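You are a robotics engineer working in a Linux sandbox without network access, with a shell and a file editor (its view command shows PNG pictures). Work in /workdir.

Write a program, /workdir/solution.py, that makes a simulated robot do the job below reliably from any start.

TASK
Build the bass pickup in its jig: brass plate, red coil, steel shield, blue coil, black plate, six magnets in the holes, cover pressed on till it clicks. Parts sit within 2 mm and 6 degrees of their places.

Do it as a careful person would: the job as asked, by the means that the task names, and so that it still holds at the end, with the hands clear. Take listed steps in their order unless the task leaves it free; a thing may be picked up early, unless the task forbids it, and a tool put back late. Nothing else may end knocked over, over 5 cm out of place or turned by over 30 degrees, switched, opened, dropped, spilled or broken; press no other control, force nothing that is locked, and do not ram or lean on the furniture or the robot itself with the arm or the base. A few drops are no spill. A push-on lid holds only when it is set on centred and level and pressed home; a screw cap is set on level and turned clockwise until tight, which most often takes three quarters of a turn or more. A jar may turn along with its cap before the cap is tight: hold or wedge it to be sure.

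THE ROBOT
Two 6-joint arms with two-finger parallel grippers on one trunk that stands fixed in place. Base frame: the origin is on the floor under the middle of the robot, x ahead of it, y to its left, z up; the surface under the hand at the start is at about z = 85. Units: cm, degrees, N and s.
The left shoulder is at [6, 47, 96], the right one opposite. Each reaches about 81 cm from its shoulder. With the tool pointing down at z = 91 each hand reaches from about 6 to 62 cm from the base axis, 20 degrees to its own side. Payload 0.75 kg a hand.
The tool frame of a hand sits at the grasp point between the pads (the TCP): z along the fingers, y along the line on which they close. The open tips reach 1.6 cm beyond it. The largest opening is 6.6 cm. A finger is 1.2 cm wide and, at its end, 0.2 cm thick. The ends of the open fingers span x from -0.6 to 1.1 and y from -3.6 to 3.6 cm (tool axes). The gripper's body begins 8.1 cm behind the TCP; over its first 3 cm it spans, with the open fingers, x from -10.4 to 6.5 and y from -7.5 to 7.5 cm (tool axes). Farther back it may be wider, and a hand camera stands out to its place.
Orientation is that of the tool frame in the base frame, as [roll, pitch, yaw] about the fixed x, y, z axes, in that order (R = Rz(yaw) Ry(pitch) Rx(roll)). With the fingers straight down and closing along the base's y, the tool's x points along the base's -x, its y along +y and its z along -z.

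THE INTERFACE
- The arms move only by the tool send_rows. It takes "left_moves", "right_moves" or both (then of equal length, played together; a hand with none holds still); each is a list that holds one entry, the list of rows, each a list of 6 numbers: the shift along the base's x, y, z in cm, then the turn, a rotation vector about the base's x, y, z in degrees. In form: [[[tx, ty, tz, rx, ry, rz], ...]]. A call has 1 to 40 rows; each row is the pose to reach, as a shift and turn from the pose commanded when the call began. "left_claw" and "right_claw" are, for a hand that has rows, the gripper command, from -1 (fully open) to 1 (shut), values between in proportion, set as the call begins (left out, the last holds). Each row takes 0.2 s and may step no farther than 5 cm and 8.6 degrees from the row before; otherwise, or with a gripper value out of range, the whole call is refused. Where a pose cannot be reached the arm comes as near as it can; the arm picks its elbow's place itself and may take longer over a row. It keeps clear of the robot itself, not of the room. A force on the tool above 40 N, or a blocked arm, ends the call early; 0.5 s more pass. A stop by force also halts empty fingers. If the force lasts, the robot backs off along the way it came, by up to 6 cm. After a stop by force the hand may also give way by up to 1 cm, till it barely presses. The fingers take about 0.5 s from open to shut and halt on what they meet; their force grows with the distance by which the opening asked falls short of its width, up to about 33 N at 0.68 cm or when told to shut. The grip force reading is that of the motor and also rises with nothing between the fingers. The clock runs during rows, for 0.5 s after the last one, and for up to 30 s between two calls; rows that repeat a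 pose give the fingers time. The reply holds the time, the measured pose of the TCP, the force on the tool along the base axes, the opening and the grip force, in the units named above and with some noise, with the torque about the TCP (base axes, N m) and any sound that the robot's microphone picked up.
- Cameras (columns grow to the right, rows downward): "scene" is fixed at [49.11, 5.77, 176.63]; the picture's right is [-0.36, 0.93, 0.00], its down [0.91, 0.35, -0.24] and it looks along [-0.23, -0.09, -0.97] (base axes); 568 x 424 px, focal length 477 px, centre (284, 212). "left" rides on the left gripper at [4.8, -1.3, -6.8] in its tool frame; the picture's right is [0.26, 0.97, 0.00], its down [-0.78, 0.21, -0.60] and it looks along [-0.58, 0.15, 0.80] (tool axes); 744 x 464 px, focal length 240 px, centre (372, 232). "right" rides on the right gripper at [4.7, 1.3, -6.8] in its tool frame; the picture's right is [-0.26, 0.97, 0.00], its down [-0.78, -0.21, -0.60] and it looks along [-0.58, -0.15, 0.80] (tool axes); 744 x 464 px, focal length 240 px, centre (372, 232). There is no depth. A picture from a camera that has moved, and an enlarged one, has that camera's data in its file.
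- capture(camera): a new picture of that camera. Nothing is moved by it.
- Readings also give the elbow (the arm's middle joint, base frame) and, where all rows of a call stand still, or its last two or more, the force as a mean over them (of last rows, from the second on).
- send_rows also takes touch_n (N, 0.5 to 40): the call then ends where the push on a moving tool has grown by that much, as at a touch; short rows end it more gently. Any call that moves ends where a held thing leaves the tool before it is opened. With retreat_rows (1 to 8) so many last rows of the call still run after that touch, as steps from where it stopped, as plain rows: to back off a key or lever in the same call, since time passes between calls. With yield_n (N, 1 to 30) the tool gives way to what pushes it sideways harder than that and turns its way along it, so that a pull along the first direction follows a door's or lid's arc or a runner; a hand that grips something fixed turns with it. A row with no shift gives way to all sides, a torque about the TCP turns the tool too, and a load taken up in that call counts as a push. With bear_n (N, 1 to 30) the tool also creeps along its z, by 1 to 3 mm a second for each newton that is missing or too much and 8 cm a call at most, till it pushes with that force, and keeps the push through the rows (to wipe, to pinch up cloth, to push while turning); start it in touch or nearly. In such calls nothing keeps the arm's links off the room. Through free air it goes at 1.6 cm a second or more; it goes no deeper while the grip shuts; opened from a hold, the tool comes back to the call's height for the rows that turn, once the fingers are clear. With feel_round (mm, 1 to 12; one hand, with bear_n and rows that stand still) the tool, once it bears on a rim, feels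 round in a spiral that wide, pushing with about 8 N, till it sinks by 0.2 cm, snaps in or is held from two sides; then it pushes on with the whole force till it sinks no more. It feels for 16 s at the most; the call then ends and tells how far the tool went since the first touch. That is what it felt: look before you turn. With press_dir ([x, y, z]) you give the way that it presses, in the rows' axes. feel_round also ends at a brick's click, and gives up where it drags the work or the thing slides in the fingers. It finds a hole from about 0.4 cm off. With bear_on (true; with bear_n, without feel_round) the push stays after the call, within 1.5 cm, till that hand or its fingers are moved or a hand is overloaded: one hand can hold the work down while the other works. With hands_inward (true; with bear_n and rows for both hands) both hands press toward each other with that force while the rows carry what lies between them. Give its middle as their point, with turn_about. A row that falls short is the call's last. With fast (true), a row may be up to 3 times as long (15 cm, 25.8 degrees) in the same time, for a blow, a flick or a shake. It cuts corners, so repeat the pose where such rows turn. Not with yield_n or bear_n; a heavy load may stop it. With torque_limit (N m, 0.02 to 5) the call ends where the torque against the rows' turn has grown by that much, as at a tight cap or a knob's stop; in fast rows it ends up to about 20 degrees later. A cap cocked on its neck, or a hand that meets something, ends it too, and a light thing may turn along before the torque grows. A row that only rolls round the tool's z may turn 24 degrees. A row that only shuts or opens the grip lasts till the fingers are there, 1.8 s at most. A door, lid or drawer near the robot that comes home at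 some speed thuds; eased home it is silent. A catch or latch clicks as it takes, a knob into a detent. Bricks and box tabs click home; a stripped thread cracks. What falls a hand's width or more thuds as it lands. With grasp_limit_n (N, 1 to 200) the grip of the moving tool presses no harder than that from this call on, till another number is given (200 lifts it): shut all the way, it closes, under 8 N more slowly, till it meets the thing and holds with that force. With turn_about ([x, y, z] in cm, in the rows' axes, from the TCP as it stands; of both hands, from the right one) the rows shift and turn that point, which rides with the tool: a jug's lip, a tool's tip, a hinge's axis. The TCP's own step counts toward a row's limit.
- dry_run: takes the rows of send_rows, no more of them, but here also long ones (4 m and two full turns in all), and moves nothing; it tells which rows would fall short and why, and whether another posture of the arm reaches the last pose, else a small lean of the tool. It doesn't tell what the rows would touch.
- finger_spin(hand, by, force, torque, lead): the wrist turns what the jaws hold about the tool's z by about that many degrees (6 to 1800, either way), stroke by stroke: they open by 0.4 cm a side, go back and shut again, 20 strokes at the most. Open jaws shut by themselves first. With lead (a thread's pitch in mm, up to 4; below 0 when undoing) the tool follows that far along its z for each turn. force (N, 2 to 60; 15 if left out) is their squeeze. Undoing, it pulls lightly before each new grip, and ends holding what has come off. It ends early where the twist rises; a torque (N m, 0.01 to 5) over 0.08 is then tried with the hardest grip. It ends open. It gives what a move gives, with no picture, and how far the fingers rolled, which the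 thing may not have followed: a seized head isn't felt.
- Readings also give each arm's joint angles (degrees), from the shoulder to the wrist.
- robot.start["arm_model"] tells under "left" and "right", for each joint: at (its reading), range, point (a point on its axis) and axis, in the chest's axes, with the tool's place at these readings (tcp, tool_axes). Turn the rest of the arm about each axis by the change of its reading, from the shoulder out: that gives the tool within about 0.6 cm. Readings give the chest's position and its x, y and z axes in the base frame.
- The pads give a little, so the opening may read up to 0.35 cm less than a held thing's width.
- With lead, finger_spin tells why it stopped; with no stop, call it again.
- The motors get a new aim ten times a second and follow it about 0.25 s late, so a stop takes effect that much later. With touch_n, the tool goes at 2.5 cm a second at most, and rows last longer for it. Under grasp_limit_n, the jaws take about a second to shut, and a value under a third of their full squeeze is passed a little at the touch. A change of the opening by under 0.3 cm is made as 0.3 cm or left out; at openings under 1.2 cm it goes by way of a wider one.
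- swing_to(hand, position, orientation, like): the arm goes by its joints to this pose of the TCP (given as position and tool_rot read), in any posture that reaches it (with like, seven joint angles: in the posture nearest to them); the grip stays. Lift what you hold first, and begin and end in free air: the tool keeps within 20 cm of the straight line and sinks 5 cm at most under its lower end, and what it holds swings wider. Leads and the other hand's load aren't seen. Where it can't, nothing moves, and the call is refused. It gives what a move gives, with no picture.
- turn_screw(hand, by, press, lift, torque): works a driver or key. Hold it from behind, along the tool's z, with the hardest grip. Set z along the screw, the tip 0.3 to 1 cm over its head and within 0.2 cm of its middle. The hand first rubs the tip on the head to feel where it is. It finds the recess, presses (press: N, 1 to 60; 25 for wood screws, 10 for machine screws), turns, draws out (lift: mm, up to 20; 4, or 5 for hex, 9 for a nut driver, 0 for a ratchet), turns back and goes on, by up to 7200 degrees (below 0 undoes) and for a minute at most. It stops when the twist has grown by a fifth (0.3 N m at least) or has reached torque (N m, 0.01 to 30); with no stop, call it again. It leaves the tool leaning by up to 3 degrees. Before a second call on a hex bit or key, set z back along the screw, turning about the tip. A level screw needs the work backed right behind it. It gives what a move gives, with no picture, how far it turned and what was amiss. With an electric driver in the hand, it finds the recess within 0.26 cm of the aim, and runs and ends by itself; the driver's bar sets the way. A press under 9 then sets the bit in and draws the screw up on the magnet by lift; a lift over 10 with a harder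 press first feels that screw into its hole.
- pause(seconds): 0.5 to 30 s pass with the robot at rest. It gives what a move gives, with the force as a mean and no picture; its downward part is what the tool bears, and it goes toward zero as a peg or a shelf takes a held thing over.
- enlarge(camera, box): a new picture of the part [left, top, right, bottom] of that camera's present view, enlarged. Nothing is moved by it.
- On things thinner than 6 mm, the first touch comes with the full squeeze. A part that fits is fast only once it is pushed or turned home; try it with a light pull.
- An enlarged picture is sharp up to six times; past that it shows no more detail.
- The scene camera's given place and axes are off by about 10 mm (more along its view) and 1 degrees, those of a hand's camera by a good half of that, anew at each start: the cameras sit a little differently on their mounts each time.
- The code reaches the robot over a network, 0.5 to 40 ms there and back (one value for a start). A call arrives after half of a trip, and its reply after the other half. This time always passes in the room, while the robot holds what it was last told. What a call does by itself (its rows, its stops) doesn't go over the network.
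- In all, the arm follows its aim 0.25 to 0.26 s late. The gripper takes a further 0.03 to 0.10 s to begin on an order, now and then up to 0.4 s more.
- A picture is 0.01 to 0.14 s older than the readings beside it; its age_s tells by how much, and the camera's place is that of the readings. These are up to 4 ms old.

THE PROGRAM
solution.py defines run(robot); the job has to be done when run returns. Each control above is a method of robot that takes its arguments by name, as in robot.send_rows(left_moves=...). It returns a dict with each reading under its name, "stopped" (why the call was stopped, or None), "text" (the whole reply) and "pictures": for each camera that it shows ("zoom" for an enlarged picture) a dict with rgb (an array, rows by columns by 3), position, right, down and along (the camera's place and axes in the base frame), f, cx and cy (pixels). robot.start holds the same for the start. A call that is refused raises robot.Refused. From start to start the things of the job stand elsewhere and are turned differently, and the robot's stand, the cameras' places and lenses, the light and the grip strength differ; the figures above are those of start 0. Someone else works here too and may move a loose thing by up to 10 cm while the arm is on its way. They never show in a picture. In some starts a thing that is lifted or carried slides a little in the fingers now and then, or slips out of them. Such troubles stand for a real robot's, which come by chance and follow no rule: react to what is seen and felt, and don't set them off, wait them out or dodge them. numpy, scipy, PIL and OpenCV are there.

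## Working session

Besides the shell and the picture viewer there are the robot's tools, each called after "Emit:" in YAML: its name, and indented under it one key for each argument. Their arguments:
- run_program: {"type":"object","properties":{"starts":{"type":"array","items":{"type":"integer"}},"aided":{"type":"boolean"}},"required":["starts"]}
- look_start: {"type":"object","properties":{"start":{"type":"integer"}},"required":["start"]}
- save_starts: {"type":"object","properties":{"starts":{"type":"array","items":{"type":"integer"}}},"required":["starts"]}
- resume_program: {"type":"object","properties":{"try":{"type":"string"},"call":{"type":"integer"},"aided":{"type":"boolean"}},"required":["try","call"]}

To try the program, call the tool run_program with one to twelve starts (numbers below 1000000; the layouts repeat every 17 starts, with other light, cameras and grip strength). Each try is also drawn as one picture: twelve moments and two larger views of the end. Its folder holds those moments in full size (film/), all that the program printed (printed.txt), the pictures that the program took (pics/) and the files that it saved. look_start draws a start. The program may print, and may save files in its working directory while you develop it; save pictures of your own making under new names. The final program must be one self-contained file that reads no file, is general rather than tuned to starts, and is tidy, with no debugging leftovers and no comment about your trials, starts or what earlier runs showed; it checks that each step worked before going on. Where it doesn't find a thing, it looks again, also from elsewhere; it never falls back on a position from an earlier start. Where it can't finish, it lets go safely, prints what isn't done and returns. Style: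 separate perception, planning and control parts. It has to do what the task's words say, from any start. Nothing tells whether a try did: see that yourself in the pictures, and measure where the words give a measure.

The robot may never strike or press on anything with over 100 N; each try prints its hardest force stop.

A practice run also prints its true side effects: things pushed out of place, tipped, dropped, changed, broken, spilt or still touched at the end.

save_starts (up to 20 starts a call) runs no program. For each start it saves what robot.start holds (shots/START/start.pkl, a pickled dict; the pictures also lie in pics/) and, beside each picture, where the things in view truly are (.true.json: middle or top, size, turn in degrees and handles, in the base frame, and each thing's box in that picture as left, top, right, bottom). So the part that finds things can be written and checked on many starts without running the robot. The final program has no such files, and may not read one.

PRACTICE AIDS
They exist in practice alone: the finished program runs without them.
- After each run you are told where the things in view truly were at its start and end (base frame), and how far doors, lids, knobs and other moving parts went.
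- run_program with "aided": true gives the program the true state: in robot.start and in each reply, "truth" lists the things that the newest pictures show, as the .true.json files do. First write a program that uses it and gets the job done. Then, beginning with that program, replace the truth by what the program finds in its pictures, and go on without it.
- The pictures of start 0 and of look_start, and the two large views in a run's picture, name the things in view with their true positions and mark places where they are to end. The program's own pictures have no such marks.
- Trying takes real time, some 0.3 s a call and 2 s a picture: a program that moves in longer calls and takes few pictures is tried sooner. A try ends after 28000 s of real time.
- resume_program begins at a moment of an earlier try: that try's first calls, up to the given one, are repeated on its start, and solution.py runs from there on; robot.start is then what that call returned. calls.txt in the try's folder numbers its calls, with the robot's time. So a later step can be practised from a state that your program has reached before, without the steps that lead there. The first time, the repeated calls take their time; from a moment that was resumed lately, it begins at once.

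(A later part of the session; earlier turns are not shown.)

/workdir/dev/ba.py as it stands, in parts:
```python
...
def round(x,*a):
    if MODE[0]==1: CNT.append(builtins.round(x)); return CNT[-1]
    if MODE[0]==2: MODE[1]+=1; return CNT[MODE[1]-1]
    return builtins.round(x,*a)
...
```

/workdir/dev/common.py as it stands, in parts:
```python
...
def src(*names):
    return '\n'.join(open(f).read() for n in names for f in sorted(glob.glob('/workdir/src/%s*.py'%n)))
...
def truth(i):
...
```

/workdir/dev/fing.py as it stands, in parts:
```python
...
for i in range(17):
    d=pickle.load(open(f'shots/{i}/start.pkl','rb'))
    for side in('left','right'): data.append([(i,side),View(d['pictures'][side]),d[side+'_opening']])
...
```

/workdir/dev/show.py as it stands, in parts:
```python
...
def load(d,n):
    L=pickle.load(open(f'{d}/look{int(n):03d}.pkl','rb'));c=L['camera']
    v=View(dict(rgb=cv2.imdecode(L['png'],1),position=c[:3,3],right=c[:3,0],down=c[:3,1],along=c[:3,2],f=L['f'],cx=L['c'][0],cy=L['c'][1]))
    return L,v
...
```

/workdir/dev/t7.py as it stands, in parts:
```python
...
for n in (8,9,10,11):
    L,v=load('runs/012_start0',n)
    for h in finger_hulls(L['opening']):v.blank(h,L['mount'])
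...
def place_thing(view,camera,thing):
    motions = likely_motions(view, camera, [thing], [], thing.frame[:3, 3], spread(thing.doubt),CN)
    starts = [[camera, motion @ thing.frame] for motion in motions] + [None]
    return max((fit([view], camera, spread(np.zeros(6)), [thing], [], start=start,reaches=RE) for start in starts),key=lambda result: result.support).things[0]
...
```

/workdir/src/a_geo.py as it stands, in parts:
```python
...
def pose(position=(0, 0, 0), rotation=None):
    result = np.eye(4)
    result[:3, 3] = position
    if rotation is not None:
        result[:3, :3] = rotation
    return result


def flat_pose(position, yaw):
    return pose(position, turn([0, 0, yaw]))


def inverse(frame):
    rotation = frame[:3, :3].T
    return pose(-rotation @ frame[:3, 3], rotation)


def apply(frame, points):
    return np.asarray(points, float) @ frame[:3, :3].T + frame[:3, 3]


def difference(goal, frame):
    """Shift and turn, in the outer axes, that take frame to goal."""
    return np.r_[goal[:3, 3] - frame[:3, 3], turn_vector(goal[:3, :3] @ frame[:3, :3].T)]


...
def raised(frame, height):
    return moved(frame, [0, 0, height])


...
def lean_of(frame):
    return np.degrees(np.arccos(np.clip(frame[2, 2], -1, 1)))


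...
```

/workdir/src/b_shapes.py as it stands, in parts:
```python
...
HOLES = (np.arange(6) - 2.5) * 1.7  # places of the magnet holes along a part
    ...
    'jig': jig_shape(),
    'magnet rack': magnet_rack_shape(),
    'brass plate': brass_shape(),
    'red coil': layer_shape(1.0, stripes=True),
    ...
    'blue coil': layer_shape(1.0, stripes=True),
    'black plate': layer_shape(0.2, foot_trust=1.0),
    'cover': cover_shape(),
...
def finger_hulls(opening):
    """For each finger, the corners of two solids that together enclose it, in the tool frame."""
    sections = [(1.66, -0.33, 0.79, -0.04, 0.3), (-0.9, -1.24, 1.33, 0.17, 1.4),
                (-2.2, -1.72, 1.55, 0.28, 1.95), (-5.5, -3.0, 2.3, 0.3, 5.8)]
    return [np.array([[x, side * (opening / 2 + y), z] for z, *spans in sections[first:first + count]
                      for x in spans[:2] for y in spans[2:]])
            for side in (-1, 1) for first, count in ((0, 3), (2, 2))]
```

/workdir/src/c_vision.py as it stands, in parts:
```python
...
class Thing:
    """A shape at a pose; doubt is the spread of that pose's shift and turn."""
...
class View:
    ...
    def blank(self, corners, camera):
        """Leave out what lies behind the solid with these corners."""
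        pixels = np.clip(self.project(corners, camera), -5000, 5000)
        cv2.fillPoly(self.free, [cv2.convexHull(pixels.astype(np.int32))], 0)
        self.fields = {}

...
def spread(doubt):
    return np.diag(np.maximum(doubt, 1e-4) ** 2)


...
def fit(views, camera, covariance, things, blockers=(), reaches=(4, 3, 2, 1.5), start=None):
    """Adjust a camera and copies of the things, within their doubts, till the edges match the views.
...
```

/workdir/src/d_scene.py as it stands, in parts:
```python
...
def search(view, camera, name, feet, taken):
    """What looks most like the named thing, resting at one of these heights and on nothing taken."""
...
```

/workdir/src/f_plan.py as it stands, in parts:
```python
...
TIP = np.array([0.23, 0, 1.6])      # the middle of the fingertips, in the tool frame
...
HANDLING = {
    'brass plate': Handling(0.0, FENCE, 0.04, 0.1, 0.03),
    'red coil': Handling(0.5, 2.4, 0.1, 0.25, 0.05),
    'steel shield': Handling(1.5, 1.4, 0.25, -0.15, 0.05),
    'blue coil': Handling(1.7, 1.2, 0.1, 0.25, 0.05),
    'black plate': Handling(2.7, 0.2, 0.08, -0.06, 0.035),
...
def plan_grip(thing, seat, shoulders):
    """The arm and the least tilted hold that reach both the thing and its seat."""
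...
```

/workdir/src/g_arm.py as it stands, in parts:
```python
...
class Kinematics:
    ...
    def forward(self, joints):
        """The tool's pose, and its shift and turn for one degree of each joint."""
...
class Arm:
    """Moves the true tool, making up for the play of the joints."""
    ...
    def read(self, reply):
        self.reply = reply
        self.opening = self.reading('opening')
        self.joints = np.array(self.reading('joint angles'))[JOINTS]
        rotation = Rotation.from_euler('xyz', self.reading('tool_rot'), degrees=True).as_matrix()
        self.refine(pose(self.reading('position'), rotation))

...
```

```bash
cd /workdir && cat > dev/an14.py <<'E'
import sys;d=sys.argv[1];sys.argv=sys.argv[:1];exec(open('dev/show.py').read());exec(src('f','g'))
np.set_printoptions(precision=2,suppress=True,linewidth=220,sign=' ',floatmode='fixed')
import re
class Rb:pass
rb=Rb();rb.start=pickle.load(open('shots/0/start.pkl','rb'));K={s:Arm(rb,s).kinematics for s in('left','right')}
LG=pickle.load(open(d+'/log.pkl','rb'))
C=[l.split()[3] for l in open(d+'/calls.txt') if l.strip()]
ns=-1;nc=0
for c in C:
    if c=='send_rows':ns+=1
    else:
        nc+=1;n=nc-7
        if n in(1,2,3,4,9,10,11,14,15,26,27,28,48,49,65,66):
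            L=pickle.load(open(f'{d}/look{n:03d}.pkl','rb'));e=LG[ns];s=e['side']
            g=lambda k:np.array(eval(re.search(s+'_'+k+r': (\[.*?\])',e['text']).group(1)))
            P=pose(g('position'),Rotation.from_euler('xyz',g('tool_rot'),degrees=True).as_matrix());Pc=L['camera']@inverse(L['given'])
            print(n,s,'fk-read',difference(K[s].forward(e['q'])[0],P),'cam-read',difference(Pc,P),'fk2-cam',difference(K[s].forward(L['q'])[0],Pc),(inverse(P)@L['camera'])[:3,3])
print(L['given'][:3,3])
E
python dev/an14.py runs/015_start0
```

```text
1 left fk-read [-0.00  0.00  0.00 -0.00  0.01 -0.01] cam-read [-0.00 -0.04 -0.01  0.02  0.01 -0.07] fk2-cam [-0.00  0.00 -0.00 -0.03 -0.02  0.00] [ 4.72 -1.16 -6.82]
2 left fk-read [ 0.00  0.00 -0.00 -0.01  0.01 -0.01] cam-read [ 0.02 -0.01 -0.02  0.05  0.03 -0.03] fk2-cam [-0.00  0.00 -0.00 -0.04 -0.03 -0.00] [ 4.69 -1.14 -6.80]
3 right fk-read [-0.00 -0.00 -0.00  0.02  0.01  0.00] cam-read [-0.02 -0.03  0.02  0.07 -0.01  0.05] fk2-cam [ 0.00  0.00  0.00 -0.09  0.05 -0.02] [ 4.86  1.30 -6.81]
4 right fk-read [ 0.00  0.00  0.00 -0.01  0.01 -0.00] cam-read [-0.01 -0.04 -0.01  0.01 -0.02  0.04] fk2-cam [ 0.00  0.00  0.00 -0.09  0.06 -0.02] [ 4.86  1.30 -6.79]
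9 left fk-read [ 0.00  0.00 -0.00 -0.02 -0.00  0.00] cam-read [-0.09  0.16 -0.02  0.06 -0.03 -0.03] fk2-cam [ 0.00 -0.01  0.00  0.11  0.10 -0.01] [ 4.87 -1.21 -6.83]
10 left fk-read [-0.00  0.00 -0.00 -0.03  0.01 -0.02] cam-read [-0.13  0.16 -0.07  0.02  0.04 -0.06] fk2-cam [ 0.00 -0.01  0.00  0.14  0.10 -0.01] [ 4.89 -1.23 -6.78]
11 left fk-read [ 0.00 -0.00  0.00  0.00  0.02 -0.03] cam-read [-0.10  0.15 -0.06  0.11  0.06 -0.04] fk2-cam [ 0.00 -0.00  0.00  0.09  0.07 -0.01] [ 4.86 -1.21 -6.81]
14 left fk-read [ 0.00  0.00 -0.00 -0.00 -0.01 -0.00] cam-read [-0.09  0.17 -0.04  0.10 -0.02 -0.06] fk2-cam [ 0.00 -0.00  0.00  0.09  0.08 -0.00] [ 4.88 -1.20 -6.84]
15 left fk-read [-0.00 -0.00  0.00  0.03 -0.00 -0.00] cam-read [-0.12  0.14 -0.02  0.11 -0.01  0.00] fk2-cam [ 0.00 -0.00  0.00  0.08  0.09 -0.03] [ 4.84 -1.24 -6.86]
26 right fk-read [-0.00 -0.00 -0.00  0.03 -0.00 -0.00] cam-read [-0.05  0.14 -0.01  0.08  0.02  0.03] fk2-cam [-0.00 -0.00 -0.00  0.08 -0.04  0.00] [ 4.71  1.38 -6.74]
27 right fk-read [-0.00 -0.00 -0.00  0.02 -0.00 -0.00] cam-read [-0.02  0.16  0.02  0.08 -0.01 -0.02] fk2-cam [-0.00 -0.01 -0.00  0.12 -0.05  0.01] [ 4.68  1.37 -6.76]
28 right fk-read [-0.00  0.00  0.00 -0.01 -0.02 -0.01] cam-read [-0.03  0.17  0.01  0.04 -0.05 -0.02] fk2-cam [-0.00 -0.01 -0.00  0.11 -0.04  0.01] [ 4.68  1.37 -6.75]
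48 left fk-read [-0.00  0.00  0.00 -0.01  0.00 -0.01] cam-read [-0.12  0.19 -0.01  0.08  0.03 -0.04] fk2-cam [ 0.01 -0.01  0.00  0.15  0.11  0.00] [ 4.90 -1.23 -6.82]
49 left fk-read [-0.00  0.00 -0.00 -0.05 -0.01 -0.02] cam-read [-0.14  0.18 -0.04  0.02  0.02 -0.06] fk2-cam [ 0.01 -0.01  0.00  0.17  0.12  0.00] [ 4.89 -1.25 -6.79]
65 right fk-read [ 0.00  0.00 -0.00  0.00  0.00  0.01] cam-read [ 0.03  0.10  0.02  0.06  0.02  0.03] fk2-cam [-0.00 -0.00 -0.00  0.08 -0.06 -0.01] [ 4.74  1.36 -6.79]
66 right fk-read [-0.00  0.00  0.00 -0.01  0.00 -0.01] cam-read [ 0.01  0.11  0.00  0.03 -0.03 -0.02] fk2-cam [-0.00 -0.00 -0.00  0.07 -0.02  0.01] [ 4.75  1.39 -6.77]
[ 4.84  1.34 -6.79]
```

```bash
cd /workdir
cat > dev/t10.py <<'E'
import sys;sys.argv=sys.argv[:1];exec(open('dev/show.py').read());exec(src('f','g'))
np.set_printoptions(precision=1,suppress=True,linewidth=220)
class Rb:pass
for i in range(17):
    rb=Rb();rb.start=pickle.load(open(f'shots/{i}/start.pkl','rb'));S={s:Arm(rb,s).kinematics.shoulder for s in('left','right')}
    W=truth(i);D={t.name:t for t in W};rack=D['magnet rack']
    if 'brass plate' not in D or 'black plate' not in D:print(i,'hidden',list(D));continue
    jig=flat_pose([rack.frame[0,3]-.5,rack.frame[1,3]+20.65,86.4],90);s='%2d jig %s'%(i,jig[:2,3])
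    for n in HANDLING:
        for t,al in zip([t for t in W if t.name==n],HOLES if n=='magnet' else [0]):
            g=plan_grip(t,raised(jig@pose([al,0,0]),HANDLING[n].level),S)
            s+=' %s:'%n[:3]*(n!='magnet')+(' %s%d'%(g.side[0],round(180-lean_of(g.hold)))+('/%.1f'%-apply(g.hold,TIP)[0])*(n!='magnet') if g else ' --')
    print(s)
L,v=load('runs/012_start0',12)
for d,n in(('runs/012_start0',12),('runs/015_start0',21)):
    L,v=load(d,n)
    for h in finger_hulls(L['opening']):v.blank(h,L['mount'])
    jig=Thing('jig',dict(L['post'])['jig']);cam=fit([v],L['tool']@L['mount'],spread(np.repeat([.1,.4],3)),[jig]).camera
    np.set_printoptions(precision=2)
    t=place_thing(v,cam,Thing('brass plate',raised(jig.frame,1.5),(.1,.15,.15,1.2,1.5,.5)));print('%.2f'%t.support,apply(inverse(jig.frame)@t.frame,[[6.6,0,0],[-6.6,0,0]]).ravel(),difference(t.frame,jig.frame)[3:])
E
python dev/t10.py
```

```text
 0 jig [34.6  4. ] bra: l16/1.5 red: r10/1.5 ste: r12/1.5 blu: l0/1.5 bla: r30/1.5 r10 r10 r12 r16 r20 r24 cov: l0/1.5
 1 jig [33.3 -2. ] bra: l28/1.5 red: r0/1.5 ste: r0/1.5 blu: l8/1.5 bla: r16/1.5 r10 r10 r10 r10 r10 r10 cov: l4/1.5
 2 jig [27.8  7.3] bra: l0/1.5 red: r10/1.5 ste: r10/1.5 blu: l0/1.5 bla: r16/1.5 r10 r10 r12 r16 r20 r24 cov: l0/1.5
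 3 jig [34.2  7. ] bra: l12/1.5 red: r18/1.5 ste: r18/1.5 blu: l0/1.5 bla: r28/1.5 r10 r14 r18 r22 r26 r30 cov: l0/1.5
 4 jig [32.6 -3. ] bra: l12/1.5 red: r10/1.5 ste: r0/1.5 blu: l6/1.5 bla: l30/2.0 r10 r10 r10 r10 r10 r10 cov: l6/1.5
 5 jig [28.4  0.2] bra: l12/1.5 red: r0/1.5 ste: r0/1.5 blu: l0/1.5 bla: r2/1.5 r10 r10 r10 r10 r10 r10 cov: l0/1.5
 6 jig [34.   2.1] bra: l30/1.5 red: r4/1.5 ste: r6/1.5 blu: l10/1.5 bla: r12/1.5 r10 r10 r10 r10 r14 r18 cov: l0/1.5
 7 jig [28.9  8.6] bra: l0/1.5 red: l8/1.5 ste: r14/1.5 blu: l0/1.5 bla: l0/1.5 r10 r12 r16 l18 r24 r28 cov: l0/1.5
 8 jig [33.6 12.5] bra: l10/1.5 red: r30/1.5 ste: r30/2.0 blu: l0/1.5 bla: l30/2.0 l10 l18 l28 l16 l24 l32 cov: l0/1.5
 9 jig [33.5 10.4] bra: l8/1.5 red: r26/1.5 ste: r26/1.5 blu: l0/1.5 bla: l28/1.5 l14 r22 r26 l20 l28 r38 cov: l0/1.5
10 jig [38.2  0.4] bra: r30/2.5 red: r8/1.5 ste: r8/1.5 blu: l28/1.5 bla: r22/1.5 r10 r10 r10 r12 r16 r20 cov: l14/1.5
11 jig [28.2 12.2] bra: l0/1.5 red: r22/1.5 ste: r24/1.5 blu: l0/1.5 bla: l8/1.5 l10 l16 r24 l10 l18 l28 cov: l0/1.5
12 jig [26.8  9.7] bra: l0/1.5 red: r14/1.5 ste: r16/1.5 blu: l0/1.5 bla: l12/1.5 r10 r12 r16 l14 l22 r30 cov: l0/1.5
13 jig [33.4 -1.8] bra: l28/1.5 red: r0/1.5 ste: r0/1.5 blu: l10/1.5 bla: r18/1.5 r10 r10 r10 r10 r10 r10 cov: l4/1.5
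14 jig [38.   4.8] bra: l30/1.5 red: r22/1.5 ste: r18/1.5 blu: l12/1.5 bla: r30/2.5 r12 r14 r18 r22 r26 r30 cov: l2/1.5
15 jig [27.3 10.8] bra: l0/1.5 red: r18/1.5 ste: r18/1.5 blu: l0/1.5 bla: l0/1.5 l10 r16 r20 l12 l22 l30 cov: l0/1.5
16 jig [34.   5.3] bra: l24/1.5 red: r12/1.5 ste: r14/1.5 blu: l4/1.5 bla: r20/1.5 r10 r10 r14 r18 r22 r26 cov: l0/1.5
0.76 [ 6.7   0.02  1.59 -6.5   0.06  1.44] [ 0.65 -0.25 -0.15]
0.63 [ 6.55 -0.03  1.29 -6.65 -0.06  1.38] [-0.37 -0.01  0.12]
```

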